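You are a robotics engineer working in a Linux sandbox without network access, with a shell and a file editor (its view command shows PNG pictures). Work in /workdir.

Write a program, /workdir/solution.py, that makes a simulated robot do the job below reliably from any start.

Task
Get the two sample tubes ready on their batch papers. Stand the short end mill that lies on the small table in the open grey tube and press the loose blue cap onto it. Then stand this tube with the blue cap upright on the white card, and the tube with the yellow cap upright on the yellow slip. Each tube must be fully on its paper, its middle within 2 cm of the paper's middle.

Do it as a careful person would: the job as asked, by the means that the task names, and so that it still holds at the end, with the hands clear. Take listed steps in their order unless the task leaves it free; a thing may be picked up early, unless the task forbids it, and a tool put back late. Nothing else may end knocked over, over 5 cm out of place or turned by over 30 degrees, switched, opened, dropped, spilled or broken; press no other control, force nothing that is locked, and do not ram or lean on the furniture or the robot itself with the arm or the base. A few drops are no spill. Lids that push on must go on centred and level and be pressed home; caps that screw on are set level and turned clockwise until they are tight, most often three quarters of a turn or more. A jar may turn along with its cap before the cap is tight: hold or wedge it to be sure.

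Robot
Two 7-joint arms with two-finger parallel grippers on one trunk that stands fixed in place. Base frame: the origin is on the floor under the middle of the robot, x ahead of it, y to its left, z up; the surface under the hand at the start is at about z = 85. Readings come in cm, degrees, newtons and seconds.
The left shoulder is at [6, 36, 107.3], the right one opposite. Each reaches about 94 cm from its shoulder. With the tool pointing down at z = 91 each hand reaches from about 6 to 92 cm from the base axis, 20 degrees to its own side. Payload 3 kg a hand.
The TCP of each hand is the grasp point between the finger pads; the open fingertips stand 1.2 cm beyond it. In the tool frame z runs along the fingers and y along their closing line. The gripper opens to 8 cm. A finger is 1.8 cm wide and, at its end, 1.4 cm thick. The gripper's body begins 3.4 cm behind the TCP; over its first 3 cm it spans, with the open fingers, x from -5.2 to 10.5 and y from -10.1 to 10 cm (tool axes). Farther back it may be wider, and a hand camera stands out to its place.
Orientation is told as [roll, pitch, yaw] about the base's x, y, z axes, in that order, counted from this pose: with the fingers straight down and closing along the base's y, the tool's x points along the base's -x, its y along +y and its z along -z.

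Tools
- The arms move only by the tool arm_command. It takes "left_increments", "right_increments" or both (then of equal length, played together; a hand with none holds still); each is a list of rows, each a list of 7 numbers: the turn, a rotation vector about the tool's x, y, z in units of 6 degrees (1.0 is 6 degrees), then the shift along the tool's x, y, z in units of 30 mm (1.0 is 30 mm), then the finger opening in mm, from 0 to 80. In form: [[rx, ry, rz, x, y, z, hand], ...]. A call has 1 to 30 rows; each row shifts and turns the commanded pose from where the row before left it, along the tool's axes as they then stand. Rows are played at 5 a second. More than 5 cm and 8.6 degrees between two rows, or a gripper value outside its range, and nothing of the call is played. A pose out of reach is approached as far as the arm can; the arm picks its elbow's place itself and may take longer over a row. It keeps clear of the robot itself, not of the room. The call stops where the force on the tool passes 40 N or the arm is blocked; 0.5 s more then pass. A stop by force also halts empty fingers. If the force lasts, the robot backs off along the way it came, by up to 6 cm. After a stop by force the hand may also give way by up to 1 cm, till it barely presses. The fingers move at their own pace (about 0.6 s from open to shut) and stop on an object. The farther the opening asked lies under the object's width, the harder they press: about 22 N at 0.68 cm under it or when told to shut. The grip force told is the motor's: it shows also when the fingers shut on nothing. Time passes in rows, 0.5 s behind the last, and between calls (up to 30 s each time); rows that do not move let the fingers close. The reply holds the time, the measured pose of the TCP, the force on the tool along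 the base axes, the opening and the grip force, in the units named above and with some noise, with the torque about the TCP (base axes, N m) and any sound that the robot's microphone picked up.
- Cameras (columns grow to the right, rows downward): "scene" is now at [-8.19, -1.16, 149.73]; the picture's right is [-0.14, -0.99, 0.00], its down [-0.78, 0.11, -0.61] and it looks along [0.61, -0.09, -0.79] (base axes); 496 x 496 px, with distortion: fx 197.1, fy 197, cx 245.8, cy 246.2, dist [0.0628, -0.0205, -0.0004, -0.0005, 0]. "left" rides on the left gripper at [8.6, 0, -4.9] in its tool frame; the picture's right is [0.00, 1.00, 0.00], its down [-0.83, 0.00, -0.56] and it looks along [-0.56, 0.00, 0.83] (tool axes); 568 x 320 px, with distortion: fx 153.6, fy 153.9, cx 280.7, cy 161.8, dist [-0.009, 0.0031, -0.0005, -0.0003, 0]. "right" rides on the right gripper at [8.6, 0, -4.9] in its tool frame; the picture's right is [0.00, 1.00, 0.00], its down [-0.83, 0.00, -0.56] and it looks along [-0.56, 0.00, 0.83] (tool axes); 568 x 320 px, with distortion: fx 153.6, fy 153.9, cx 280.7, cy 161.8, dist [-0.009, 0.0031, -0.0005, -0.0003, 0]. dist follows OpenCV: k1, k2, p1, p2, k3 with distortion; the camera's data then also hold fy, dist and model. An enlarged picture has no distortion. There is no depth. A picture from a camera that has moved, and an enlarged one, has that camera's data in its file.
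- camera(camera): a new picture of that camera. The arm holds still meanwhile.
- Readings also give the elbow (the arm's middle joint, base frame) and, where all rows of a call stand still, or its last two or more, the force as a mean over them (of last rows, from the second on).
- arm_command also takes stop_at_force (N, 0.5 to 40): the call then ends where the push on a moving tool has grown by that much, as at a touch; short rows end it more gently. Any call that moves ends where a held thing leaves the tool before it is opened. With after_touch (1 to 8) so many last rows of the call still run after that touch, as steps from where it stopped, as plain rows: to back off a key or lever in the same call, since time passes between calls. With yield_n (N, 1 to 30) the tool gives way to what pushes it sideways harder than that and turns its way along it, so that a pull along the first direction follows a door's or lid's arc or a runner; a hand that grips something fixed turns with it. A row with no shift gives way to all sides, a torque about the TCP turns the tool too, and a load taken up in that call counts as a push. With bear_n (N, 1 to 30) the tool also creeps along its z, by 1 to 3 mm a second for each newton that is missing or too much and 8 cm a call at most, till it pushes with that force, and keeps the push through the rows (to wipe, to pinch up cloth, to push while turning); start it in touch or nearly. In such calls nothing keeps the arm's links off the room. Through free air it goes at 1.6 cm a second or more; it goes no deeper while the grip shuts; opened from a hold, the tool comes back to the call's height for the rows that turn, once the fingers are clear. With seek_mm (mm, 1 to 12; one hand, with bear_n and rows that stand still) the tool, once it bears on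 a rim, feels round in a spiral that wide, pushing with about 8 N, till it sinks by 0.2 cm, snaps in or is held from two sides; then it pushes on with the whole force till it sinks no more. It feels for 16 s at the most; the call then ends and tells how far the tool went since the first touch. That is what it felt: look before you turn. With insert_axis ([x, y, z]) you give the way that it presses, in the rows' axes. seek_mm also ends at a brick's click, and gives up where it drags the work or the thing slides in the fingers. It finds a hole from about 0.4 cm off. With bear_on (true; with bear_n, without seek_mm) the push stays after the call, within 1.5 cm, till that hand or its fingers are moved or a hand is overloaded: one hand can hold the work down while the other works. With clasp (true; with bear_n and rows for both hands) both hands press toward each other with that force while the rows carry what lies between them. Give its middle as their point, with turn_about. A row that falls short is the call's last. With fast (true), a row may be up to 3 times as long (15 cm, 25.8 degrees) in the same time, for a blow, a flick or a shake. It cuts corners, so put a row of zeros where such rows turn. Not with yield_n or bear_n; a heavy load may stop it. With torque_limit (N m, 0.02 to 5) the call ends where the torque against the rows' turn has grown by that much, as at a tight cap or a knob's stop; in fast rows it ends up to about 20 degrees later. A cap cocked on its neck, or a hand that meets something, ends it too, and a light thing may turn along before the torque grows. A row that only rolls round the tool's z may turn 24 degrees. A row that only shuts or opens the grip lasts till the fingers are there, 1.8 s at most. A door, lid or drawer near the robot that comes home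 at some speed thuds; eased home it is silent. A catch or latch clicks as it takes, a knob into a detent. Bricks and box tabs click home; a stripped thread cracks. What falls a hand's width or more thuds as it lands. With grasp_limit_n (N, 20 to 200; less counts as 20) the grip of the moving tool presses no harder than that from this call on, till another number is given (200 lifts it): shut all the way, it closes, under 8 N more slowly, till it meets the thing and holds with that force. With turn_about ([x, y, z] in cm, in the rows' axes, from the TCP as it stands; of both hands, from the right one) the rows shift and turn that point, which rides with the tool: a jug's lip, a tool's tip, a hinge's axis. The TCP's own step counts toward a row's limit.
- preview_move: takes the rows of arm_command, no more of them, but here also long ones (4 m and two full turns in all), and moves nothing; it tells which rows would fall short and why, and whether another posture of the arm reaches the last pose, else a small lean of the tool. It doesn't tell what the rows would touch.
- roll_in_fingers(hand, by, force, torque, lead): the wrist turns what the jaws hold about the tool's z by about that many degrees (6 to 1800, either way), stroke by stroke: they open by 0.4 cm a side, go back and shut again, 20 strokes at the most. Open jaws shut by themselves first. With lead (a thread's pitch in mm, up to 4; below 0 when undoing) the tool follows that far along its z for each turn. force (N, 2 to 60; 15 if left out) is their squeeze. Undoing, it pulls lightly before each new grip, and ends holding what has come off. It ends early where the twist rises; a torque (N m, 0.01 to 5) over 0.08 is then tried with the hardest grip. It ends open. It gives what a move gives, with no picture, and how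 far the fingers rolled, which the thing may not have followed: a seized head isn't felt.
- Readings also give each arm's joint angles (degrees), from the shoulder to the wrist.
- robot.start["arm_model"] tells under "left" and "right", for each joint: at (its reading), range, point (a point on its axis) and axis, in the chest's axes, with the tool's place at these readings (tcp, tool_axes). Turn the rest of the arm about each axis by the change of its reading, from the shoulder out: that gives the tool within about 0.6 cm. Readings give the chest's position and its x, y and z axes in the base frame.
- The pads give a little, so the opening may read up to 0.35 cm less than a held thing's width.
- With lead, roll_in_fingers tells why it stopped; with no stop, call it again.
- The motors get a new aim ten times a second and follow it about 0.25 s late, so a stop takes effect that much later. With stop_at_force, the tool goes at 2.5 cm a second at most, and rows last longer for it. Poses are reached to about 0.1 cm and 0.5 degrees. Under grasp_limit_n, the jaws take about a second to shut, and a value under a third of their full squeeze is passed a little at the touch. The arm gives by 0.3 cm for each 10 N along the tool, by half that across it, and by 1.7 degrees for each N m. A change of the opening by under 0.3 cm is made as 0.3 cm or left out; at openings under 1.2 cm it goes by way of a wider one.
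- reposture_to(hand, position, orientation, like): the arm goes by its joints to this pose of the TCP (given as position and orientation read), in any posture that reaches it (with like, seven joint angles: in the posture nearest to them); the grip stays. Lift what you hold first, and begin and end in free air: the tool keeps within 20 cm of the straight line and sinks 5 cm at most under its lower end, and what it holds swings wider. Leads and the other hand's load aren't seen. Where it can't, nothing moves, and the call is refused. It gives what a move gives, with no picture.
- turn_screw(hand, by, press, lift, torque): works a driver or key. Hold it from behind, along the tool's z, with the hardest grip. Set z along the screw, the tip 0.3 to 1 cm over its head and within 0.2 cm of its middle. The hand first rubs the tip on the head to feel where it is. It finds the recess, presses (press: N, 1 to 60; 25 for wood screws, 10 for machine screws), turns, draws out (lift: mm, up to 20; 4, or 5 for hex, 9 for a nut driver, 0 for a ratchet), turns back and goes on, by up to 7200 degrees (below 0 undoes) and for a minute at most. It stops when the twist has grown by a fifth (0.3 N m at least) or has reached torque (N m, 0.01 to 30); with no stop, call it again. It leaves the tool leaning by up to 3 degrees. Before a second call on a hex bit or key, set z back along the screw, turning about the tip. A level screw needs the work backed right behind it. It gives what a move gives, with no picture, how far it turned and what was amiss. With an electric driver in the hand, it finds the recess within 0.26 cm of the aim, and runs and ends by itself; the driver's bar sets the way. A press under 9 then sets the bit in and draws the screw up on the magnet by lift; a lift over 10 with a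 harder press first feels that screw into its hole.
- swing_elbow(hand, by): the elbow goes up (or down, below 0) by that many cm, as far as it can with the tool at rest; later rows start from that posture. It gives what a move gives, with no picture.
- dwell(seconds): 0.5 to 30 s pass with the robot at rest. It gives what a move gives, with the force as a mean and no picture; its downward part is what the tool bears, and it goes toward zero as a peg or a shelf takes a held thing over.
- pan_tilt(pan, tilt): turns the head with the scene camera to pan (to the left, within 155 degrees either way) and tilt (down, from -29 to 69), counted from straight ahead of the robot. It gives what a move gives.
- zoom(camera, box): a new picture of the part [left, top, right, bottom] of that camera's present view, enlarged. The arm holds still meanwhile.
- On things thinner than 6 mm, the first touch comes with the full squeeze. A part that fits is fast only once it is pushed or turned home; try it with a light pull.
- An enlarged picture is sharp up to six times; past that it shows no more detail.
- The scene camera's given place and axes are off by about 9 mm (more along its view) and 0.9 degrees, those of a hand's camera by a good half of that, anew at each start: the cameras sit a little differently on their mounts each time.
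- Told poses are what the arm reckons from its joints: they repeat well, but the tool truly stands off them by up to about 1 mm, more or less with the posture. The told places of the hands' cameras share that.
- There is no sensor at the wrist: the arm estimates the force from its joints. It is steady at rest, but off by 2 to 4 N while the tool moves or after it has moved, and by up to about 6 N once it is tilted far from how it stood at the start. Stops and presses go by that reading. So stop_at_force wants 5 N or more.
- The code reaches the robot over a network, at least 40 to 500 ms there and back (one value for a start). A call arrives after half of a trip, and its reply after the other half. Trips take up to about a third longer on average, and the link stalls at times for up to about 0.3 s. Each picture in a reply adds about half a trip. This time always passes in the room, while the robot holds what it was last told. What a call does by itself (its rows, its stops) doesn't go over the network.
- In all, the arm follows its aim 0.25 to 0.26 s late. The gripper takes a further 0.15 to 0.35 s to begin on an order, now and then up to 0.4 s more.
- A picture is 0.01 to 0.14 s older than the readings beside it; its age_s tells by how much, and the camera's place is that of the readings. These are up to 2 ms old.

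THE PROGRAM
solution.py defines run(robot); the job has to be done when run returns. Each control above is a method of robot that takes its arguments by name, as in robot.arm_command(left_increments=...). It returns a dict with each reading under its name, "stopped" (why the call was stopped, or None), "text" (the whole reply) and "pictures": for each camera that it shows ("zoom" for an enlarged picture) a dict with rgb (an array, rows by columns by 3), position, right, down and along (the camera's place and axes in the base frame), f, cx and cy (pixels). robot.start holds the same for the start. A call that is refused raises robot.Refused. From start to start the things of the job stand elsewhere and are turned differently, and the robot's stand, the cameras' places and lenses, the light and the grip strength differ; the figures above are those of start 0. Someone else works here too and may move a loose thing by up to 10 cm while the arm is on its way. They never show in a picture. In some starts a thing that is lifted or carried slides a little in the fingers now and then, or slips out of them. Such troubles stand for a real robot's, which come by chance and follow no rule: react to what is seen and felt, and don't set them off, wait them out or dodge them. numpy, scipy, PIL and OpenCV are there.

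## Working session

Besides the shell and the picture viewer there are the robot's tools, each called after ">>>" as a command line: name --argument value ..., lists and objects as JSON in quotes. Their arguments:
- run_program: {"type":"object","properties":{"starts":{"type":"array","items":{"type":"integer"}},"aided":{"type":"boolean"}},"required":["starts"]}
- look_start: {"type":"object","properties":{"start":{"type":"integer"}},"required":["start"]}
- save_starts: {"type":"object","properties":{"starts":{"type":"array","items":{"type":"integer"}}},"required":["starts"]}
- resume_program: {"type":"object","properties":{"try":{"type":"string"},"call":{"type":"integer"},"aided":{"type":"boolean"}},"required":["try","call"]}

Start 0 reads:
t: 0.0
left_position: [47.87, 26.31, 114.39]
left_orientation: [0.0, 0.0, 0.0]
left_contact_force: [0.0, 0.0, 0.0]
left_torque: [0.0, 0.0, 0.0]
left_width: 8.0
left_grip_force: 0.0
left_joint angles: [4.5, -23.4, 7.4, 131.9, 3.1, 71.3, 10.3]
left_elbow: [0.9, 35.3, 139.61]
right_position: [56.15, -23.27, 118.37]
right_orientation: [0.0, 0.0, 0.0]
right_contact_force: [0.0, 0.0, 0.0]
right_torque: [0.0, 0.0, 0.0]
right_width: 8.0
right_grip_force: 0.1
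right_joint angles: [8.3, -8.2, 5.6, 111.3, 0.8, 76.9, 13.6]
right_elbow: [9.5, -34.7, 139.69]
chest position: [-0.0, 0.0, 107.31]
chest axes: [[1.0, 0.0, 0.0], [0.0, 1.0, 0.0], [0.0, 0.0, 1.0]]
head pan, tilt: [-8.0, 52.1]
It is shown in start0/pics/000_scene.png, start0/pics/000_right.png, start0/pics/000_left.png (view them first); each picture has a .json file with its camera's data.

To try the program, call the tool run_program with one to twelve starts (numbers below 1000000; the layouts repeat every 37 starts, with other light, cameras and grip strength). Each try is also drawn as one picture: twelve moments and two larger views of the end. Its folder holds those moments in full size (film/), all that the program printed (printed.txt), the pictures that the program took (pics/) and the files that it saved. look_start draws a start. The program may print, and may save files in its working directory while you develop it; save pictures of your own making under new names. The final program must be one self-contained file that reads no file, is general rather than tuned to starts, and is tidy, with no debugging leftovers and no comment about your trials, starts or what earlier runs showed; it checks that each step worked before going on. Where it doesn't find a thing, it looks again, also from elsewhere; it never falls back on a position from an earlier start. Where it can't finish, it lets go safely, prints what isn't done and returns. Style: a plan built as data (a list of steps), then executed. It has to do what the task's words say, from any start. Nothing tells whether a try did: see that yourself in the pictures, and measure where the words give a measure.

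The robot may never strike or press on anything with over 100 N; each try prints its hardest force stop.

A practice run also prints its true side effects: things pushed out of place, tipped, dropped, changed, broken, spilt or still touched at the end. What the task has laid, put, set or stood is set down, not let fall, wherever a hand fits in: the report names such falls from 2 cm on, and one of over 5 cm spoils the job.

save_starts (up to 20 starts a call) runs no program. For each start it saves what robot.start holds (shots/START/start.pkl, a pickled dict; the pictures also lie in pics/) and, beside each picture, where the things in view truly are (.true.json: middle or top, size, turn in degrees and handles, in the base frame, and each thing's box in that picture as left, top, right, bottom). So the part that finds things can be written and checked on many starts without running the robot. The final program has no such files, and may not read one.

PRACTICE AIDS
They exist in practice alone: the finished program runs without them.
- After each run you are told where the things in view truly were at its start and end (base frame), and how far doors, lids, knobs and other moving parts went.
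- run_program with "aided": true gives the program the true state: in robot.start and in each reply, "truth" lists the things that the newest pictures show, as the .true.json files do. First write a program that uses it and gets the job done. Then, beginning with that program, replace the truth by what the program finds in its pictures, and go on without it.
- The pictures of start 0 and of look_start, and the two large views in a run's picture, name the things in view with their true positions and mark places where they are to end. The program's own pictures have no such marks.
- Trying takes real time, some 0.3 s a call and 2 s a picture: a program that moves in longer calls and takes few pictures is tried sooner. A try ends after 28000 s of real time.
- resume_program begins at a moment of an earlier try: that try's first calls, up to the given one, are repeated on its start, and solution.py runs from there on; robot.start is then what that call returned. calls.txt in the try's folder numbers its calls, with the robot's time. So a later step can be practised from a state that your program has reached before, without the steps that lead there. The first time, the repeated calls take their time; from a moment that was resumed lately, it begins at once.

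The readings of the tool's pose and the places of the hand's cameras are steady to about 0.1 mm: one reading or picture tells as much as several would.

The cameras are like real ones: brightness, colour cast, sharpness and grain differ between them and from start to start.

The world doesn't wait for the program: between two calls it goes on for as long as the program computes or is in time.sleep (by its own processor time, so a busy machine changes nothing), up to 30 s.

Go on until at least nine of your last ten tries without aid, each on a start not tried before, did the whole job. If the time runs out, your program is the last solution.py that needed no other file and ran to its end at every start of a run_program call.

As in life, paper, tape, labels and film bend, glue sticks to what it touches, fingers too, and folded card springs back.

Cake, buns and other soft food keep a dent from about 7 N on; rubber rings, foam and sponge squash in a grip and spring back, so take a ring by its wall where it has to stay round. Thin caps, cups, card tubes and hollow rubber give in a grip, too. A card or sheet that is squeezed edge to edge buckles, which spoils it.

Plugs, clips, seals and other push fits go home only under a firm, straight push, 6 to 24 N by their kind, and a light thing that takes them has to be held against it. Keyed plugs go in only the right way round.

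```bash
cd /workdir; ls -laR . | head -50; cat start0/pics/*.json; nproc; free -g; python3 -V
```

```text
.:
total 16
drwxr-xr-x  4 agent agent 4096 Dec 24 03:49 .
drwxr-xr-x 22 root  root  4096 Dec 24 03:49 ..
drwxr-xr-x  2 agent agent 4096 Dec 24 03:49 pics
drwxr-xr-x  3 agent agent 4096 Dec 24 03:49 start0

./pics:
total 8
drwxr-xr-x 2 agent agent 4096 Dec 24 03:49 .
drwxr-xr-x 4 agent agent 4096 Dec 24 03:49 ..

./start0:
total 12
drwxr-xr-x 3 agent agent 4096 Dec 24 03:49 .
drwxr-xr-x 4 agent agent 4096 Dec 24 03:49 ..
drwxr-xr-x 2 agent agent 4096 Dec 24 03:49 pics

./start0/pics:
total 844
drwxr-xr-x 2 agent agent   4096 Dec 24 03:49 .
drwxr-xr-x 3 agent agent   4096 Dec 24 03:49 ..
-rw-r--r-- 1 agent agent    271 Jan  1  1970 000_left.json
-rw-r--r-- 1 agent agent 246801 Jan  1  1970 000_left.png
-rw-r--r-- 1 agent agent    275 Jan  1  1970 000_right.json
-rw-r--r-- 1 agent agent 278022 Jan  1  1970 000_right.png
-rw-r--r-- 1 agent agent    277 Jan  1  1970 000_scene.json
-rw-r--r-- 1 agent agent 314643 Jan  1  1970 000_scene.png
{"position": [39.41, 26.27, 119.36], "right": [0.0002, 1.0, -0.002], "down": [0.8269, 0.001, 0.5622], "along": [0.5622, -0.0018, -0.8269], "f": 153.6, "cx": 280.7, "cy": 161.8, "fy": 153.9, "dist": [-0.009, 0.0031, -0.0005, -0.0003, 0], "model": "radial", "age_s": 0.033}{"position": [47.51, -23.22, 123.23], "right": [-0.0002, 1.0, -0.0018], "down": [0.8274, 0.0012, 0.5616], "along": [0.5616, -0.0014, -0.8274], "f": 153.6, "cx": 280.7, "cy": 161.8, "fy": 153.9, "dist": [-0.009, 0.0031, -0.0005, -0.0003, 0], "model": "radial", "age_s": 0.042}{"position": [-8.19, -1.16, 149.73], "right": [-0.1396, -0.9902, 0.0], "down": [-0.7812, 0.1101, -0.6145], "along": [0.6085, -0.0858, -0.7889], "f": 197.1, "cx": 245.8, "cy": 246.2, "fy": 197.0, "dist":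 [0.0628, -0.0205, -0.0004, -0.0005, 0], "model": "radial", "age_s": 0.043}2
               total        used        free      shared  buff/cache   available
Mem:               3           0           3           0           0           3
Swap:              0           0           0
Python 3.13.15
```

View /workdir/start0/pics/000_scene.png

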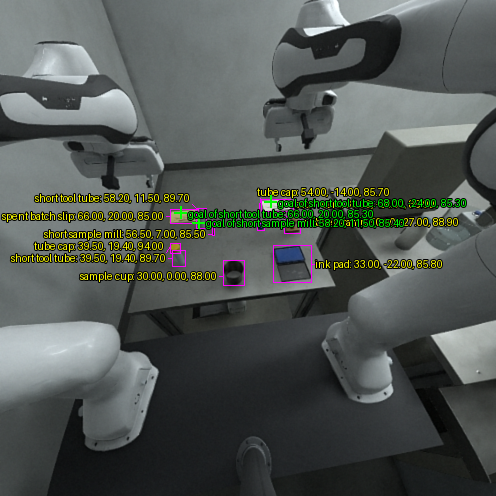

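View /workdir/start0/pics/000_right.png

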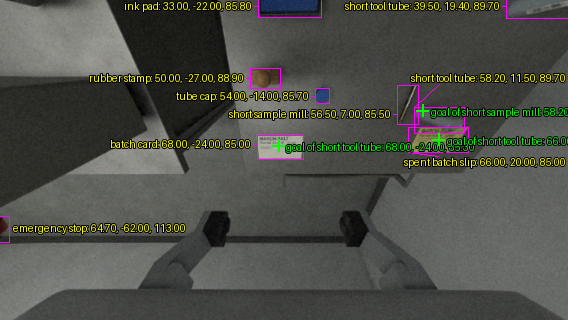

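View /workdir/start0/pics/000_left.png

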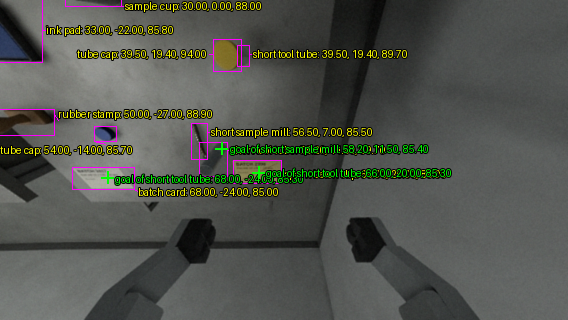

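>>> save_starts --starts '[0,1,2,3,4,5,6,7,8,9,10,11,12,13,14,15,16,17,18,19]'

```text
shots/0: start.pkl, pics/000_scene.true.json, pics/000_right.true.json, pics/000_left.true.json
shots/1: start.pkl, pics/000_scene.true.json, pics/000_right.true.json, pics/000_left.true.json
shots/2: start.pkl, pics/000_scene.true.json, pics/000_right.true.json, pics/000_left.true.json
shots/3: start.pkl, pics/000_scene.true.json, pics/000_right.true.json, pics/000_left.true.json
shots/4: start.pkl, pics/000_scene.true.json, pics/000_right.true.json, pics/000_left.true.json
shots/5: start.pkl, pics/000_scene.true.json, pics/000_right.true.json, pics/000_left.true.json
shots/6: start.pkl, pics/000_scene.true.json, pics/000_right.true.json, pics/000_left.true.json
shots/7: start.pkl, pics/000_scene.true.json, pics/000_right.true.json, pics/000_left.true.json
shots/8: start.pkl, pics/000_scene.true.json, pics/000_right.true.json, pics/000_left.true.json
shots/9: start.pkl, pics/000_scene.true.json, pics/000_right.true.json, pics/000_left.true.json
shots/10: start.pkl, pics/000_scene.true.json, pics/000_right.true.json, pics/000_left.true.json
shots/11: start.pkl, pics/000_scene.true.json, pics/000_right.true.json, pics/000_left.true.json
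shots/12: start.pkl, pics/000_scene.true.json, pics/000_right.true.json, pics/000_left.true.json
shots/13: start.pkl, pics/000_scene.true.json, pics/000_right.true.json, pics/000_left.true.json
shots/14: start.pkl, pics/000_scene.true.json, pics/000_right.true.json, pics/000_left.true.json
shots/15: start.pkl, pics/000_scene.true.json, pics/000_right.true.json, pics/000_left.true.json
shots/16: start.pkl, pics/000_scene.true.json, pics/000_right.true.json, pics/000_left.true.json
shots/17: start.pkl, pics/000_scene.true.json, pics/000_right.true.json, pics/000_left.true.json
shots/18: start.pkl, pics/000_scene.true.json, pics/000_right.true.json, pics/000_left.true.json
shots/19: start.pkl, pics/000_scene.true.json, pics/000_right.true.json, pics/000_left.true.json
```

```bash
cd /workdir; ls -la shots/0 shots/0/pics; cat shots/0/pics/000_scene.true.json; echo; python3 -c "
import pickle
s=pickle.load(open('shots/0/start.pkl','rb'))
for k,v in s.items():
    if k=='pictures':
        for c,p in v.items(): print(c,{kk:(vv if kk!='rgb' else vv.shape) for kk,vv in p.items()})
    else: print(k,repr(v))
"; pip list 2>/dev/null
```

```text
shots/0:
total 1804
drwxr-xr-x  3 agent agent    4096 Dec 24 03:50 .
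drwxr-xr-x 22 agent agent    4096 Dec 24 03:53 ..
drwxr-xr-x  2 agent agent    4096 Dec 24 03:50 pics
-rw-r--r--  1 agent agent 1833591 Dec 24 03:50 start.pkl

shots/0/pics:
total 840
drwxr-xr-x 2 agent agent   4096 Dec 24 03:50 .
drwxr-xr-x 3 agent agent   4096 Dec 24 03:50 ..
-rw-r--r-- 1 agent agent    271 Jan  1  1970 000_left.json
-rw-r--r-- 1 agent agent 239297 Jan  1  1970 000_left.png
-rw-r--r-- 1 agent agent   2073 Jan  1  1970 000_left.true.json
-rw-r--r-- 1 agent agent    275 Jan  1  1970 000_right.json
-rw-r--r-- 1 agent agent 278221 Jan  1  1970 000_right.png
-rw-r--r-- 1 agent agent   2048 Jan  1  1970 000_right.true.json
-rw-r--r-- 1 agent agent    277 Jan  1  1970 000_scene.json
-rw-r--r-- 1 agent agent 306907 Jan  1  1970 000_scene.png
-rw-r--r-- 1 agent agent   2087 Jan  1  1970 000_scene.true.json
{"time_s": 0.0, "things": [{"name": "short sample mill", "centre": [56.5, 7.0, 85.5], "size": [1.0, 1.0, 8.9], "yaw": 90.0, "tilt": 90, "foot_top_z": [85.0, 86.0], "box": [212, 220, 214, 235]}, {"name": "tube", "top": [58.2, 11.5, 85.4], "size": [1.6, 1.6], "yaw": 72.0}, {"name": "short tool tube", "centre": [58.2, 11.5, 89.7], "size": [2.8, 2.8, 9.4], "yaw": 72.0, "tilt": 0, "foot_top_z": [85.0, 94.4], "box": [196, 208, 206, 228]}, {"name": "batch card", "centre": [68.0, -24.0, 85.0], "size": [12.7, 7.6, 0.0], "yaw": 90.0, "tilt": 0, "foot_top_z": [85.0, 85.0], "box": [261, 199, 290, 211]}, {"name": "short tool tube", "centre": [39.5, 19.4, 89.7], "size": [2.8, 2.8, 9.4], "yaw": 55.0, "tilt": 0, "foot_top_z": [85.0, 94.4], "box": [172, 250, 185, 266]}, {"name": "spent batch slip", "centre": [66.0, 20.0, 85.0], "corners": [[62.2, 26.3, 85.0], [62.2, 13.6, 85.0], [69.8, 13.7, 85.0], [69.8, 26.3, 85.0]], "top_z": 85.1, "own_corners": [[69.8, 13.7, 85.0], [69.8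, 26.3, 85.0], [62.2, 26.3, 85.0], [62.2, 13.6, 85.0]], "lies_open": 1.0, "box": [170, 209, 198, 223]}, {"name": "tube cap", "centre": [39.5, 19.4, 94.0], "size": [3.3, 3.2, 1.4], "yaw": 55.0, "tilt": 0, "foot_top_z": [93.3, 94.7], "box": [170, 243, 180, 253]}, {"name": "rubber stamp", "centre": [50.0, -27.0, 88.9], "size": [6.2, 3.2, 7.8], "yaw": 90.0, "tilt": 0, "foot_top_z": [85.0, 92.8], "handles": [[50.0, -27.0, 91.1]], "box": [284, 216, 300, 233]}, {"name": "tube cap", "centre": [54.0, -14.0, 85.7], "size": [3.3, 3.2, 1.4], "yaw": 90.0, "tilt": 0, "foot_top_z": [85.0, 86.4], "box": [257, 223, 264, 230]}, {"name": "ink pad", "centre": [33.0, -22.0, 85.8], "size": [11.0, 14.4, 1.6], "yaw": 90.0, "tilt": 0, "foot_top_z": [85.0, 86.6], "box": [273, 245, 311, 282]}, {"name": "emergency stop", "centre": [64.7, -62.0, 113.0], "handles": [[65.0, -62.0, 113.0]], "moves": "slides", "axis": [-1.0, 0.0, 0.0], "now": -0.0, "shut_open": [0.0, 0.8]}, {"name": "sample cup", "centre": [30.0, 0.0, 88.0], "size": [7.2, 7.0, 6.0], "yaw": 90.0, "tilt": 0, "foot_top_z": [85.0, 91.0], "box": [223, 260, 244, 285]}]}
stopped None
text 't: 0.0\nleft_position: [47.87, 26.31, 114.39]\nleft_orientation: [0.0, 0.0, 0.0]\nleft_contact_force: [0.0, 0.0, 0.0]\nleft_torque: [0.0, 0.0, 0.0]\nleft_width: 8.0\nleft_grip_force: 0.0\nleft_joint angles: [4.5, -23.4, 7.4, 131.9, 3.1, 71.3, 10.3]\nleft_elbow: [0.9, 35.3, 139.61]\nright_position: [56.15, -23.27, 118.37]\nright_orientation: [0.0, 0.0, 0.0]\nright_contact_force: [0.0, 0.0, 0.0]\nright_torque: [0.0, 0.0, 0.0]\nright_width: 8.0\nright_grip_force: 0.1\nright_joint angles: [8.3, -8.2, 5.6, 111.3, 0.8, 76.9, 13.6]\nright_elbow: [9.5, -34.7, 139.69]\nchest position: [-0.0, 0.0, 107.31]\nchest axes: [[1.0, 0.0, 0.0], [0.0, 1.0, 0.0], [0.0, 0.0, 1.0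]]\nhead pan, tilt: [-8.0, 52.1]'
t 0.0
left_position [47.87, 26.31, 114.39]
left_orientation [0.0, 0.0, 0.0]
left_contact_force [0.0, 0.0, 0.0]
left_torque [0.0, 0.0, 0.0]
left_width 8.0
left_grip_force 0.0
left_joint angles [4.5, -23.4, 7.4, 131.9, 3.1, 71.3, 10.3]
left_elbow [0.9, 35.3, 139.61]
right_position [56.15, -23.27, 118.37]
right_orientation [0.0, 0.0, 0.0]
right_contact_force [0.0, 0.0, 0.0]
right_torque [0.0, 0.0, 0.0]
right_width 8.0
right_grip_force 0.1
right_joint angles [8.3, -8.2, 5.6, 111.3, 0.8, 76.9, 13.6]
right_elbow [9.5, -34.7, 139.69]
chest position [-0.0, 0.0, 107.31]
chest axes [[1.0, 0.0, 0.0], [0.0, 1.0, 0.0], [0.0, 0.0, 1.0]]
head pan, tilt [-8.0, 52.1]
scene {'position': array([ -8.19,  -1.16, 149.73]), 'right': array([-0.1396, -0.9902,  0.    ]), 'down': array([-0.7812,  0.1101, -0.6145]), 'along': array([ 0.6085, -0.0858, -0.7889]), 'f': 197.1, 'cx': 245.8, 'cy': 246.2, 'fy': 197.0, 'dist': array([ 0.0628, -0.0205, -0.0004, -0.0005,  0.    ]), 'model': 'radial', 'age_s': 0.043, 'rgb': (496, 496, 3)}
right {'position': array([ 47.51, -23.22, 123.23]), 'right': array([-2.0e-04,  1.0e+00, -1.8e-03]), 'down': array([0.8274, 0.0012, 0.5616]), 'along': array([ 0.5616, -0.0014, -0.8274]), 'f': 153.6, 'cx': 280.7, 'cy': 161.8, 'fy': 153.9, 'dist': array([-0.009 ,  0.0031, -0.0005, -0.0003,  0.    ]), 'model': 'radial', 'age_s': 0.042, 'rgb': (320, 568, 3)}
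left {'position': array([ 39.41,  26.27, 119.36]), 'right': array([ 2.e-04,  1.e+00, -2.e-03]), 'down': array([0.8269, 0.001 , 0.5622]), 'along': array([ 0.5622, -0.0018, -0.8269]), 'f': 153.6, 'cx': 280.7, 'cy': 161.8, 'fy': 153.9, 'dist': array([-0.009 ,  0.0031, -0.0005, -0.0003,  0.    ]), 'model': 'radial', 'age_s': 0.033, 'rgb': (320, 568, 3)}
arm_model {'left': {'at': [4.55, -23.37, 7.4, 131.87, 3.11, 71.35, 10.35], 'range': [[-164.0, 164.0], [-99.0, 99.0], [-164.0, 164.0], [6.0, 174.0], [-164.0, 164.0], [-33.0, 179.0], [-209.0, 119.0]], 'point': [[6.0, 36.0, 0.0], [6.0, 36.0, 0.0], [-6.5, 36.99, 29.01], [0.9, 35.34, 32.25], [39.21, 27.88, 27.78], [39.21, 27.88, 27.78], [47.87, 26.3, 17.09]], 'axis': [[0.0, 0.0, -1.0], [0.0793, 0.9969, 0.0], [0.3955, -0.0315, -0.9179], [0.1965, 0.9792, 0.0511], [-0.9321, 0.1704, 0.3196], [0.1798, 0.9837, -0.0002], [-0.0001, 0.0002, 1.0]], 'slides': [False, False, False, False, False, False, False], 'tcp': [47.87, 26.3, 7.09], 'tool_axes': [[-1.0, 0.0002, -0.0001], [0.0002, 1.0, -0.0002], [0.0001, -0.0002, -1.0]]}, 'right': {'at': [8.26, -8.2, 5.59, 111.28, 0.83, 76.92, 13.61], 'range': [[-164.0, 164.0], [-99.0, 99.0], [-164.0, 164.0], [6.0, 174.0], [-164.0, 164.0], [-33.0, 179.0], [-209.0, 119.0]], 'point': [[6.0, -36.0, 0.0], [6.0, -36.0, 0.0], [1.54, -36.65, 31.28], [9.46, -34.68, 32.45], [47.6, -25.33, 31.77], [47.6, -25.33, 31.77], [56.15, -23.26, 21.06]], 'axis': [[0.0, 0.0, 1.0], [-0.1437, 0.9896, 0.0], [-0.1412, -0.0205, 0.9898], [-0.2385, 0.971, -0.0139], [0.9465, 0.2292, -0.227], [-0.2354, 0.9719, 0.0001], [-0.0006, 0.0, -1.0]], 'slides': [False, False, False, False, False, False, False], 'tcp': [56.14, -23.26, 11.06], 'tool_axes': [[-1.0, -0.0001, 0.0006], [-0.0001, 1.0, 0.0], [-0.0006, 0.0, -1.0]]}}
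```

```bash
cd /workdir; mkdir -p dev; cat > dev/mont.py <<'E'
import sys,cv2,numpy as np
def mont(files,out,cols,scale=1,crop=None):
    ims=[]
    for f in files:
        im=cv2.imread(f)
        if crop: im=im[crop[1]:crop[3],crop[0]:crop[2]]
        im=cv2.resize(im,None,fx=scale,fy=scale,interpolation=cv2.INTER_CUBIC if scale>=1 else cv2.INTER_AREA)
        cv2.putText(im,'/'.join(f.split('/')[-3:]).replace('/pics',''),(3,12),0,0.4,(0,255,255),1)
        ims.append(im)
    h=max(i.shape[0] for i in ims);w=max(i.shape[1] for i in ims)
    rows=(len(ims)+cols-1)//cols
    o=np.zeros((rows*h,cols*w,3),np.uint8)
    for k,i in enumerate(ims):
        o[k//cols*h:k//cols*h+i.shape[0],k%cols*w:k%cols*w+i.shape[1]]=i
    cv2.imwrite(out,o)
if __name__=='__main__':
    mont(sys.argv[4:],sys.argv[1],int(sys.argv[2]),float(sys.argv[3]))
E
python3 - <<'E'
import sys; sys.path.insert(0,'dev')
from mont import *
mont([f'shots/{i}/pics/000_scene.png' for i in range(12)],'dev/m.png',4,1)
import json
for i in range(20):
    T={}
    for c in ['scene','left','right']:
        for t in json.load(open(f'shots/{i}/pics/000_{c}.true.json'))['things']:
            T[(t['name'],tuple(t.get('centre',t.get('top'))))]=t
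    print(i,'; '.join(f"{k[0].split()[-1]} {k[1]}" + (f" y{t.get('yaw')} {t.get('size')}" if k[0] in('short sample mill','batch card') else '') for k,t in sorted(T.items()) if k[0] not in ('tube','emergency stop')))
E
```

```text
0 card (68.0, -24.0, 85.0) y90.0 [12.7, 7.6, 0.0]; pad (33.0, -22.0, 85.8); stamp (50.0, -27.0, 88.9); cup (30.0, 0.0, 88.0); mill (56.5, 7.0, 85.5) y90.0 [1.0, 1.0, 8.9]; tube (39.5, 19.4, 89.7); tube (58.2, 11.5, 89.7); slip (66.0, 20.0, 85.0); cap (39.5, 19.4, 94.0); cap (54.0, -14.0, 85.7)
1 card (68.0, -34.0, 85.0) y90.0 [12.7, 7.6, 0.0]; pad (33.0, -32.0, 85.8); stamp (50.0, -37.0, 88.9); cup (30.0, -10.0, 88.0); mill (56.5, -3.0, 85.5) y90.0 [1.0, 1.0, 8.9]; tube (38.4, 16.5, 89.7); tube (57.5, -17.6, 89.7); slip (66.0, 10.0, 85.0); cap (38.4, 16.5, 94.0); cap (54.0, -24.0, 85.7)
2 card (68.0, -24.0, 85.0) y90.0 [12.7, 7.6, 0.0]; pad (33.0, -22.0, 85.8); stamp (50.0, -27.0, 88.9); cup (30.0, 0.0, 88.0); mill (56.5, 7.0, 85.5) y90.0 [1.0, 1.0, 8.9]; tube (37.0, -5.4, 89.7); tube (52.8, -0.1, 89.7); slip (66.0, 20.0, 85.0); cap (52.8, -0.1, 94.0); cap (54.0, -14.0, 85.7)
3 card (42.0, 24.0, 85.0) y-90.0 [12.7, 7.6, 0.0]; cap (74.0, 68.0, 98.0); switch (47.4, 66.5, 95.0); pad (77.0, 22.0, 85.8); key (47.7, 66.0, 105.0); key (47.7, 72.5, 105.0); stamp (60.0, 27.0, 88.9); cup (80.0, 0.0, 88.0); mill (53.5, -7.0, 85.5) y-90.0 [1.0, 1.0, 8.9]; tube (62.2, 15.3, 89.7); tube (72.2, -17.8, 89.7); slip (44.0, -20.0, 85.0); cap (56.0, 14.0, 85.7); cap (72.2, -17.8, 94.0)
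4 card (42.0, 24.0, 85.0) y-90.0 [12.7, 7.6, 0.0]; pad (77.0, 22.0, 85.8); key (47.7, 66.0, 105.0); stamp (60.0, 27.0, 88.9); cup (80.0, 0.0, 88.0); mill (53.5, -7.0, 85.5) y-90.0 [1.0, 1.0, 8.9]; tube (35.1, 19.7, 89.7); tube (49.7, -30.4, 89.7); slip (44.0, -20.0, 85.0); cap (49.7, -30.4, 94.0); cap (56.0, 14.0, 85.7)
5 card (78.0, -24.0, 85.0) y90.0 [12.7, 7.6, 0.0]; pad (43.0, -22.0, 85.8); stamp (60.0, -27.0, 88.9); cup (40.0, 0.0, 88.0); mill (66.4, 7.0, 85.5) y90.0 [1.0, 1.0, 8.9]; tube (53.2, 8.9, 89.7); tube (58.0, 2.6, 89.7); slip (76.0, 20.0, 85.0); cap (58.0, 2.6, 94.0); cap (64.0, -14.0, 85.7)
6 card (78.0, -29.0, 85.0) y90.0 [12.7, 7.6, 0.0]; pad (43.0, -27.0, 85.8); stamp (60.0, -32.0, 88.9); cup (40.0, -5.0, 88.0); mill (66.5, 2.0, 85.5) y90.0 [1.0, 1.0, 8.9]; tube (51.5, -12.9, 89.7); tube (61.5, 24.0, 89.7); slip (76.0, 15.0, 85.0); cap (61.5, 24.0, 94.0); cap (64.0, -19.0, 85.7)
7 card (78.0, -24.0, 85.0) y90.0 [12.7, 7.6, 0.0]; pad (43.0, -22.0, 85.8); stamp (60.0, -27.0, 88.9); cup (40.0, 0.0, 88.0); mill (66.4, 7.0, 85.5) y90.0 [1.0, 1.0, 8.9]; tube (71.7, 3.3, 89.7); tube (75.8, 32.8, 89.7); slip (76.0, 20.0, 85.0); cap (64.0, -14.0, 85.7); cap (75.8, 32.8, 94.0)
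8 card (68.0, -24.0, 85.0) y90.0 [12.7, 7.6, 0.0]; pad (33.0, -22.0, 85.8); stamp (50.0, -27.0, 88.9); cup (30.0, 0.0, 88.0); mill (56.4, 7.0, 85.5) y90.0 [1.0, 1.0, 8.9]; tube (43.2, 15.4, 89.7); tube (61.0, -12.9, 89.7); slip (66.0, 20.0, 85.0); cap (43.2, 15.4, 94.0); cap (54.0, -14.0, 85.7)
9 card (42.0, 24.0, 85.0) y-90.0 [12.7, 7.6, 0.0]; pad (77.0, 22.0, 85.8); stamp (60.0, 27.0, 88.9); cup (80.0, 0.0, 88.0); mill (53.5, -7.0, 85.5) y-90.0 [1.0, 1.0, 8.9]; tube (44.9, -4.3, 89.7); tube (69.2, -1.7, 89.7); slip (44.0, -20.0, 85.0); cap (56.0, 14.0, 85.7); cap (69.2, -1.7, 94.0)
10 card (73.0, -24.0, 85.0) y90.0 [12.7, 7.6, 0.0]; pad (38.0, -22.0, 85.8); stamp (55.0, -27.0, 88.9); cup (35.0, 0.0, 88.0); mill (61.4, 7.0, 85.5) y90.0 [1.0, 1.0, 8.9]; tube (52.8, 7.3, 89.7); tube (80.4, -3.3, 89.7); slip (71.0, 20.0, 85.0); cap (52.8, 7.3, 94.0); cap (59.0, -14.0, 85.7)
11 card (73.0, -24.0, 85.0) y90.0 [12.7, 7.6, 0.0]; pad (38.0, -22.0, 85.8); stamp (55.0, -27.0, 88.9); cup (35.0, 0.0, 88.0); mill (61.5, 7.0, 85.5) y90.0 [1.0, 1.0, 8.9]; tube (41.1, 11.0, 89.7); tube (81.2, -13.1, 89.7); slip (71.0, 20.0, 85.0); cap (41.1, 11.0, 94.0); cap (59.0, -14.0, 85.7)
12 card (68.0, -29.0, 85.0) y90.0 [12.7, 7.6, 0.0]; pad (33.0, -27.0, 85.8); stamp (50.0, -32.0, 88.9); cup (30.0, -5.0, 88.0); mill (56.4, 2.0, 85.5) y90.0 [1.0, 1.0, 8.9]; tube (55.5, 18.5, 89.7); tube (76.1, 0.1, 89.7); slip (66.0, 15.0, 85.0); cap (54.0, -19.0, 85.7); cap (55.5, 18.5, 94.0)
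13 card (68.0, -34.0, 85.0) y90.0 [12.7, 7.6, 0.0]; bottle (36.0, -78.0, 91.7); cap (36.0, -78.0, 98.0); pad (33.0, -32.0, 85.8); stamp (50.0, -37.0, 88.9); cup (30.0, -10.0, 88.0); mill (56.5, -3.0, 85.5) y90.0 [1.0, 1.0, 8.9]; tube (36.5, -19.4, 89.7); tube (55.4, 0.4, 89.7); slip (66.0, 10.0, 85.0); cap (54.0, -24.0, 85.7); cap (55.4, 0.4, 94.0)
14 card (73.0, -24.0, 85.0) y90.0 [12.7, 7.6, 0.0]; pad (38.0, -22.0, 85.8); stamp (55.0, -27.0, 88.9); cup (35.0, 0.0, 88.0); mill (61.4, 7.0, 85.5) y90.0 [1.0, 1.0, 8.9]; tube (44.0, 24.8, 89.7); tube (59.5, -6.5, 89.7); slip (71.0, 20.0, 85.0); cap (44.0, 24.8, 94.0); cap (59.0, -14.0, 85.7)
15 card (68.0, -29.0, 85.0) y90.0 [12.7, 7.6, 0.0]; pad (33.0, -27.0, 85.8); stamp (50.0, -32.0, 88.9); cup (30.0, -5.0, 88.0); mill (56.5, 2.0, 85.5) y90.0 [1.0, 1.0, 8.9]; tube (47.7, 9.4, 89.7); tube (58.4, -7.2, 89.7); slip (66.0, 15.0, 85.0); cap (47.7, 9.4, 94.0); cap (54.0, -19.0, 85.7)
16 card (42.0, 24.0, 85.0) y-90.0 [12.7, 7.6, 0.0]; pad (77.0, 22.0, 85.8); stamp (60.0, 27.0, 88.9); cup (80.0, 0.0, 88.0); mill (53.5, -7.0, 85.5) y-90.0 [1.0, 1.0, 8.9]; tube (55.9, -14.0, 89.7); tube (67.0, -10.2, 89.7); slip (44.0, -20.0, 85.0); cap (56.0, 14.0, 85.7); cap (67.0, -10.2, 94.0)
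17 card (68.0, -34.0, 85.0) y90.0 [12.7, 7.6, 0.0]; pad (33.0, -32.0, 85.8); stamp (50.0, -37.0, 88.9); cup (30.0, -10.0, 88.0); mill (56.5, -3.0, 85.5) y90.0 [1.0, 1.0, 8.9]; tube (48.8, -19.5, 89.7); tube (53.7, 9.7, 89.7); slip (66.0, 10.0, 85.0); cap (53.7, 9.7, 94.0); cap (54.0, -24.0, 85.7)
18 card (68.0, -24.0, 85.0) y90.0 [12.7, 7.6, 0.0]; pad (33.0, -22.0, 85.8); stamp (50.0, -27.0, 88.9); cup (30.0, 0.0, 88.0); mill (56.4, 7.0, 85.5) y90.0 [1.0, 1.0, 8.9]; tube (25.8, 15.1, 89.7); tube (75.2, -15.1, 89.7); slip (66.0, 20.0, 85.0); cap (25.8, 15.1, 94.0); cap (54.0, -14.0, 85.7)
19 card (73.0, -34.0, 85.0) y90.0 [12.7, 7.6, 0.0]; cap (41.0, -78.0, 98.0); pad (38.0, -32.0, 85.8); stamp (55.0, -37.0, 88.9); cup (35.0, -10.0, 88.0); mill (61.5, -3.0, 85.5) y90.0 [1.0, 1.0, 8.9]; tube (44.4, -8.2, 89.7); tube (68.8, -24.3, 89.7); slip (71.0, 10.0, 85.0); cap (44.4, -8.2, 94.0); cap (59.0, -24.0, 85.7)
```

View /workdir/dev/m.png

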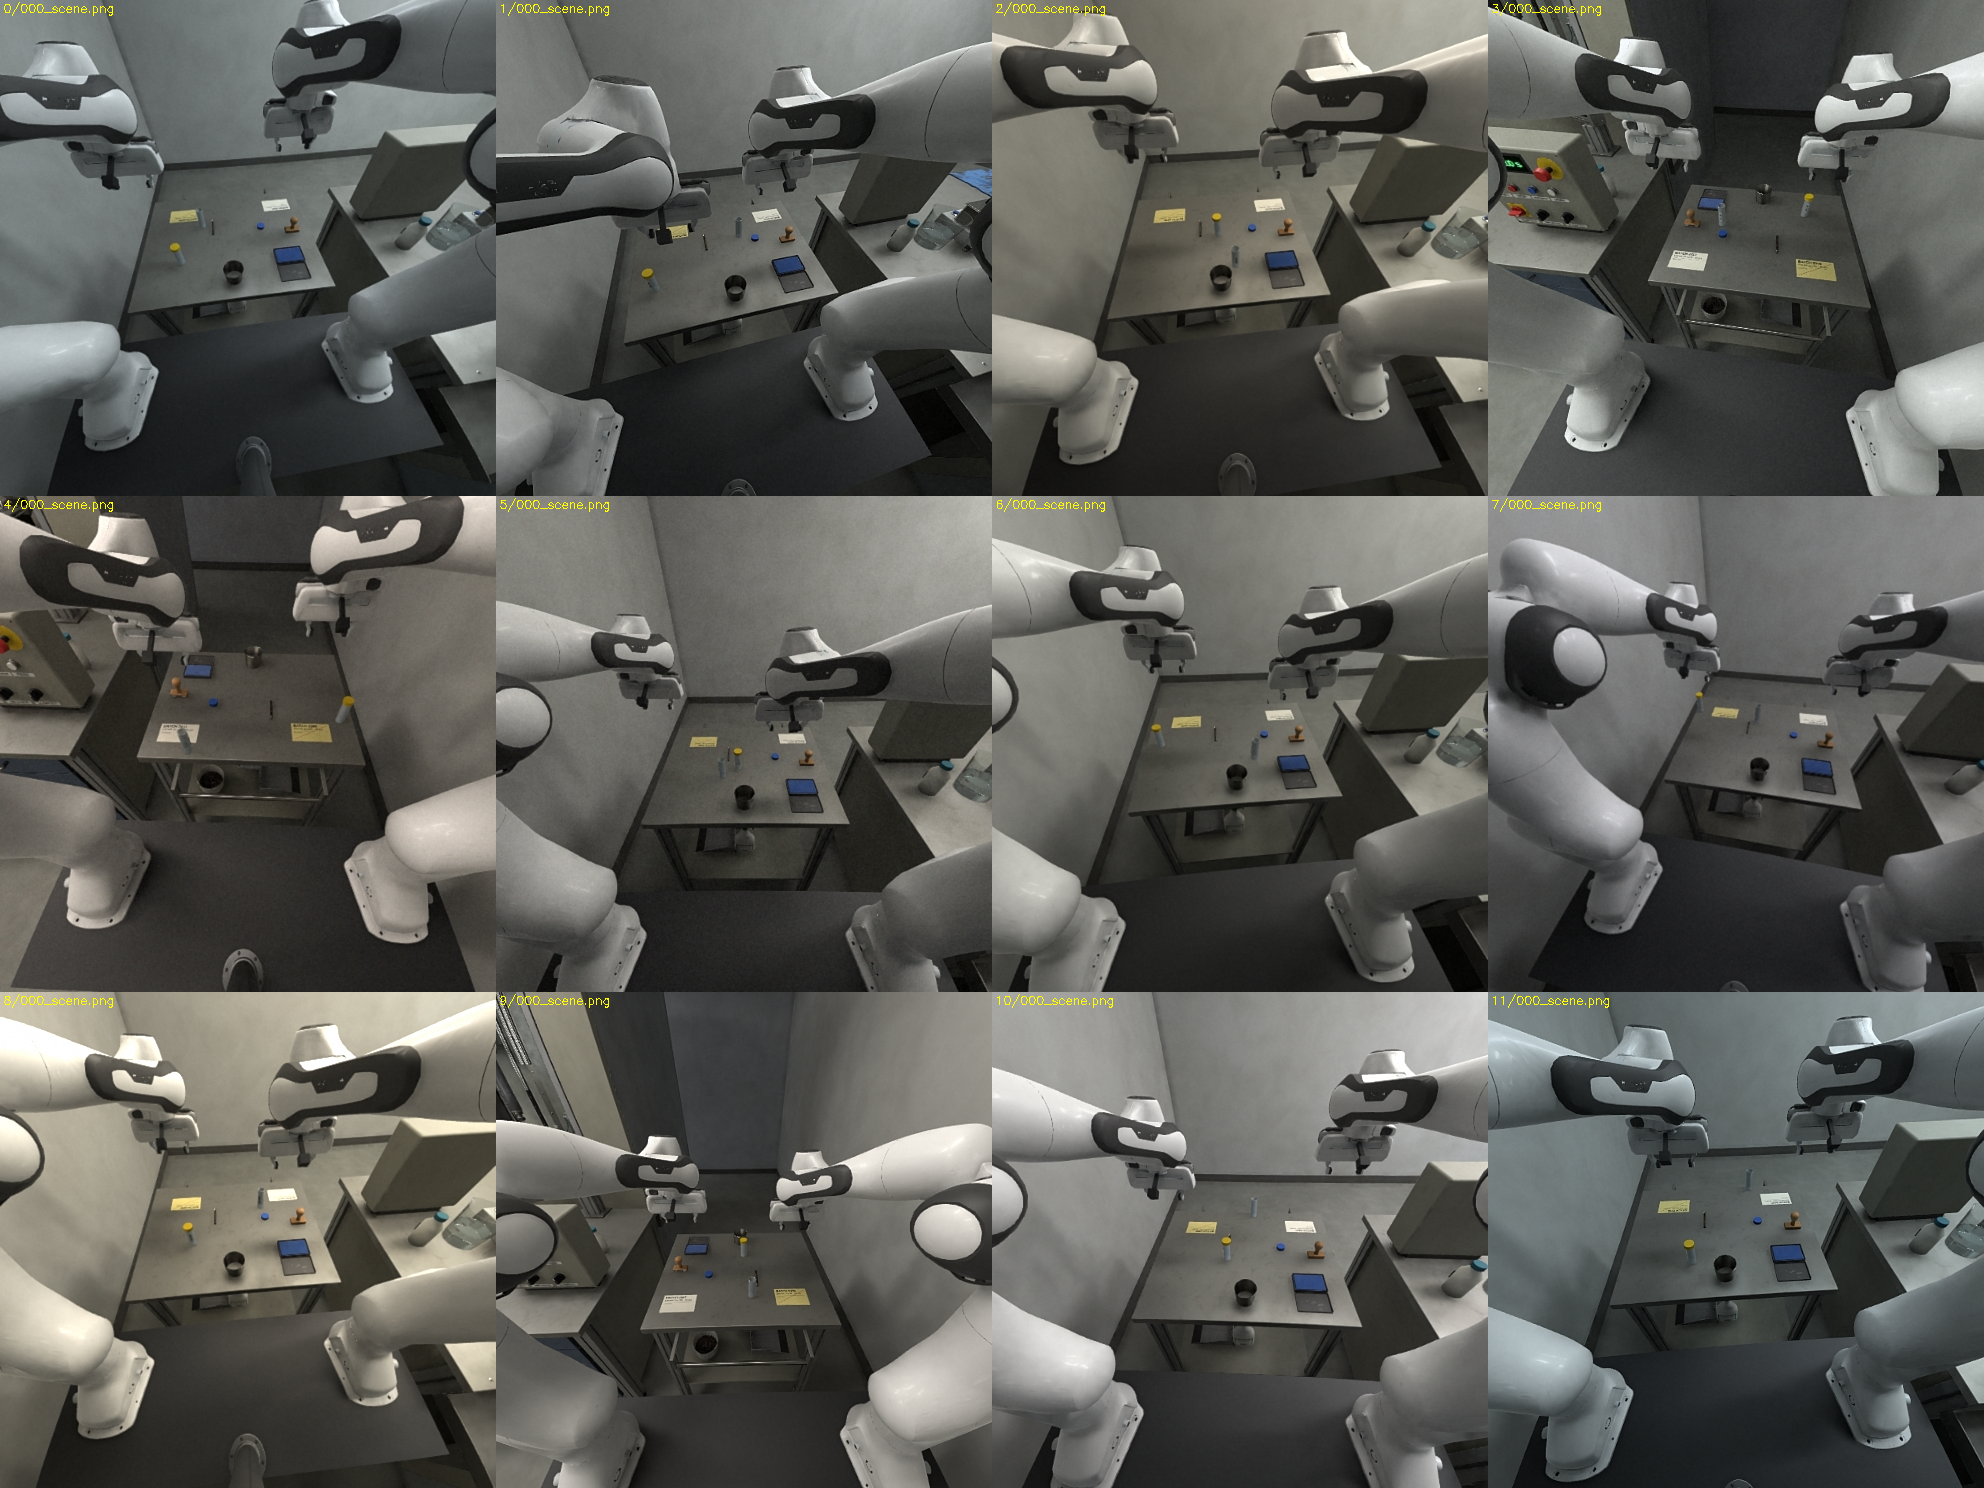

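```bash
cd /workdir; cat > solution.py <<'E'
import numpy as np, cv2, pickle
from scipy.spatial.transform import Rotation as Rot
R0=np.diag([-1.,1,-1])
def pose(s,h): return np.array(s[h+'_position']), Rot.from_euler('xyz',s[h+'_orientation'],degrees=True).as_matrix()@R0
def proj(p,P):
    d=np.array(P)-p['position']; z=d@p['along']
    return np.array([p['cx']+p['f']*(d@p['right'])/z,p['cy']+p['f']*(d@p['down'])/z])
def run(robot):
    S=[robot.start]
    print(robot.start.get('truth'))
    print([a for a in dir(robot) if not a.startswith('_')])
    def move(h,p,R,w=80):
        p0,Ra=pose(S[0],h)
        rv=Rot.from_matrix(Ra.T@R).as_rotvec()
        n=int(max(np.linalg.norm(p-p0)/3,np.degrees(np.linalg.norm(rv))/6))+1
        rows=[];Rc=Ra
        for i in range(n):
            rows.append(list(np.degrees(rv)/n/6)+list(Rc.T@(p-p0)/n/3)+[w]); Rc=Rc@Rot.from_rotvec(rv/n).as_matrix()
        for i in range(0,n,30):
            S[0]=robot.arm_command(**{h+'_increments':rows[i:i+30]})
        print(S[0]['text'],list(S[0]['pictures'].keys()), 'want',p)
    def zoom(c,P,half):
        p=robot.camera(camera=c)['pictures'][c]
        u=proj(p,P)
        r=robot.zoom(camera=c,box=[int(u[0]-half),int(u[1]-half),int(u[0]+half),int(u[1]+half)])
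        print(r['text']); z=r['pictures']['zoom']; print({k:(v if k!='rgb' else v.shape) for k,v in z.items()})
    zoom('scene',[55,0,85],110)
    zoom('scene',[58,11,88],40)
    zoom('scene',[54,-14,88],40)
    move('left',np.array([58.2,11.5,102]),R0)
    zoom('left',[58.2,11.5,92],45)
    zoom('left',[56.5,7,85.5],50)
    move('right',np.array([54,-14,95]),R0)
    zoom('right',[54,-14,86],30)
    move('left',np.array([39.5,19.4,102]),R0)
    zoom('left',[39.5,19.4,92],45)
E
```

```text
(no output)
```

>>> run_program --starts '[0]' --aided true

```text
start 0: the program ran to its end; ended at 14 s after 17 calls; force stops 0; side effects: none; picture: runs/002_start0/film.png
truly, at the start (base frame, cm): short sample mill middle [56.5, 7.0, 85.5], turned 90.0 degrees; tube top [58.2, 11.5, 85.4], turned 72.0 degrees; short tool tube middle [58.2, 11.5, 89.7], turned 72.0 degrees; batch card middle [68.0, -24.0, 85.0], turned 90.0 degrees; short tool tube middle [39.5, 19.4, 89.7], turned 55.0 degrees; spent batch slip middle [66.0, 20.0, 85.0], its own corners [[69.8, 13.7, 85.0], [69.8, 26.3, 85.0], [62.2, 26.3, 85.0], [62.2, 13.6, 85.0]], 100% lying open; tube cap middle [39.5, 19.4, 94.0], turned 55.0 degrees; rubber stamp middle [50.0, -27.0, 88.9], turned 90.0 degrees; tube cap middle [54.0, -14.0, 85.7], turned 90.0 degrees; ink pad middle [33.0, -22.0, 85.8], turned 90.0 degrees; emergency stop middle [64.7, -62.0, 113.0], slid to -0.0 (shut 0.0, open 0.8); sample cup middle [30.0, 0.0, 88.0], turned 90.0 degrees
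truly, at the end (base frame, cm): short sample mill middle [56.5, 7.0, 85.5], turned 90.0 degrees; tube top [58.2, 11.5, 85.4], turned 72.0 degrees; short tool tube middle [58.2, 11.5, 89.7], turned 72.0 degrees; batch card middle [68.0, -24.0, 85.0], turned 90.0 degrees; short tool tube middle [39.5, 19.4, 89.7], turned 55.0 degrees; spent batch slip middle [66.0, 20.0, 85.0], its own corners [[69.8, 13.7, 85.0], [69.8, 26.3, 85.0], [62.2, 26.3, 85.0], [62.2, 13.6, 85.0]], 100% lying open; tube cap middle [39.5, 19.4, 94.0], turned 55.0 degrees; tube cap middle [54.0, -14.0, 85.7], turned 90.0 degrees; rubber stamp middle [50.0, -27.0, 88.9], turned 90.0 degrees; ink pad middle [33.0, -22.0, 85.8], turned 90.0 degrees; sample cup middle [30.0, 0.0, 88.0], turned 90.0 degrees
truly, parts that move: emergency stop slides from 0 (shut) to 8 (open) mm: -0 at the start, -0 to -0 on the way, -0 at the end
(319, 568, 3)}
3.19 times; it has an f, cx and cy of its own
{'position': array([ 49.74,  11.52, 106.97]), 'right': array([ 1.0e-04,  1.0e+00, -2.1e-03]), 'down': array([0.827 , 0.0011, 0.5623]), 'along': array([ 0.5623, -0.0018, -0.827 ]), 'f': 489.3, 'cx': 388.4, 'cy': 308.6, 'age_s': 0.026, 'rgb': (319, 568, 3)}
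t: 9.5
left_position: [58.2, 11.54, 102.0]
left_orientation: [0.0, 0.0, 0.0]
left_contact_force: [2.9, 0.9, -1.1]
left_torque: [-0.1, 0.35, -0.14]
left_width: 8.0
left_grip_force: 0.1
left_joint angles: [9.6, 8.1, 16.0, 116.4, -2.7, 55.8, 27.0]
left_elbow: [17.8, 31.69, 137.5]
right_position: [53.98, -14.03, 94.99]
right_orientation: [-0.1, 0.0, 0.0]
right_contact_force: [1.9, 1.8, 0.7]
right_torque: [-0.21, 0.29, -0.06]
right_width: 8.0
right_grip_force: 0.0
right_joint angles: [13.3, 6.2, 11.4, 130.3, -1.8, 43.6, 25.9]
right_elbow: [16.8, -31.81, 137.8]
right joints allow a turn about the tool's z of: [90.0, -240.0]
chest position: [-0.01, 0.0, 107.31]
chest axes: [[1.0, 0.0, 0.0001], [0.0, 1.0, 0.0], [-0.0001, 0.0, 1.0]]
head pan, tilt: [-8.0, 52.1] [] want [ 54 -14  95]
5.33 times; it has an f, cx and cy of its own
{'position': array([ 45.34, -14.  ,  99.85]), 'right': array([ 1.0e-04,  1.0e+00, -1.8e-03]), 'down': array([0.8272, 0.001 , 0.5619]), 'along': array([ 0.5619, -0.0015, -0.8272]), 'f': 818.3, 'cx': 287.6, 'cy': 195.7, 'age_s': 0.031, 'rgb': (319, 568, 3)}
t: 13.2
left_position: [39.58, 19.3, 102.0]
left_orientation: [0.0, 0.0, 0.0]
left_contact_force: [0.5, 0.1, 1.1]
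left_torque: [0.14, 0.13, -0.19]
left_width: 8.0
left_grip_force: 0.1
left_joint angles: [12.1, -27.7, 14.3, 153.7, 8.2, 53.5, 20.0]
left_elbow: [-1.9, 35.59, 139.01]
right_position: [53.99, -14.05, 95.0]
right_orientation: [0.0, 0.0, 0.0]
right_contact_force: [1.8, 1.5, 0.0]
right_torque: [-0.21, 0.29, -0.03]
right_width: 8.0
right_grip_force: 0.2
right_joint angles: [13.2, 6.2, 11.4, 130.4, -1.8, 43.6, 25.9]
right_elbow: [16.8, -31.81, 137.8]
left joints allow a turn about the tool's z of: [280.0, -140.0]
chest position: [-0.01, 0.0, 107.31]
chest axes: [[1.0, 0.0, 0.0], [0.0, 1.0, 0.0], [0.0, 0.0, 1.0]]
head pan, tilt: [-8.0, 52.1] [] want [ 39.5  19.4 102. ]
3.55 times; it has an f, cx and cy of its own
{'position': array([ 31.1 ,  19.29, 107.  ]), 'right': array([ 5.0e-04,  1.0e+00, -2.2e-03]), 'down': array([8.270e-01, 8.000e-04, 5.622e-01]), 'along': array([ 0.5622, -0.002 , -0.827 ]), 'f': 544.8, 'cx': 279.3, 'cy': 208.3, 'age_s': 0.046, 'rgb': (319, 568, 3)}
```

```bash
cd /workdir; ls runs/002_start0 runs/002_start0/pics; cat runs/002_start0/calls.txt; grep -n "times\|\['" runs/002_start0/printed.txt | cut -c1-400; python3 dev/mont.py dev/m.png 3 1 runs/002_start0/pics/*zoom*.png
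```

```text
runs/002_start0:
calls.txt
film
film.png
pics
printed.txt
solution.py

runs/002_start0/pics:
000_left.json
000_left.png
000_right.json
000_right.png
000_scene.json
000_scene.png
001_scene.json
001_scene.png
002_zoom.json
002_zoom.png
003_scene.json
003_scene.png
004_zoom.json
004_zoom.png
005_scene.json
005_scene.png
006_zoom.json
006_zoom.png
008_left.json
008_left.png
009_zoom.json
009_zoom.png
010_left.json
010_left.png
011_zoom.json
011_zoom.png
014_right.json
014_right.png
015_zoom.json
015_zoom.png
018_left.json
018_left.png
019_zoom.json
019_zoom.png
1 0.2 s camera
2 0.6 s zoom
3 1.0 s camera
4 1.4 s zoom
5 1.8 s camera
6 2.1 s zoom
7 5.4 s arm_command
8 5.6 s camera
9 6.0 s zoom
10 6.4 s camera
11 6.8 s zoom
12 9.5 s arm_command
13 9.8 s camera
14 10.2 s zoom
15 13.2 s arm_command
16 13.4 s camera
17 13.8 s zoom
2:['Refused', 'start']
3:2.30 times; it has an f, cx and cy of its own
5:6.24 times; it has an f, cx and cy of its own
7:6.22 times; it has an f, cx and cy of its own
30:3.55 times; it has an f, cx and cy of its own
32:3.19 times; it has an f, cx and cy of its own
55:5.33 times; it has an f, cx and cy of its own
78:3.55 times; it has an f, cx and cy of its own
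```

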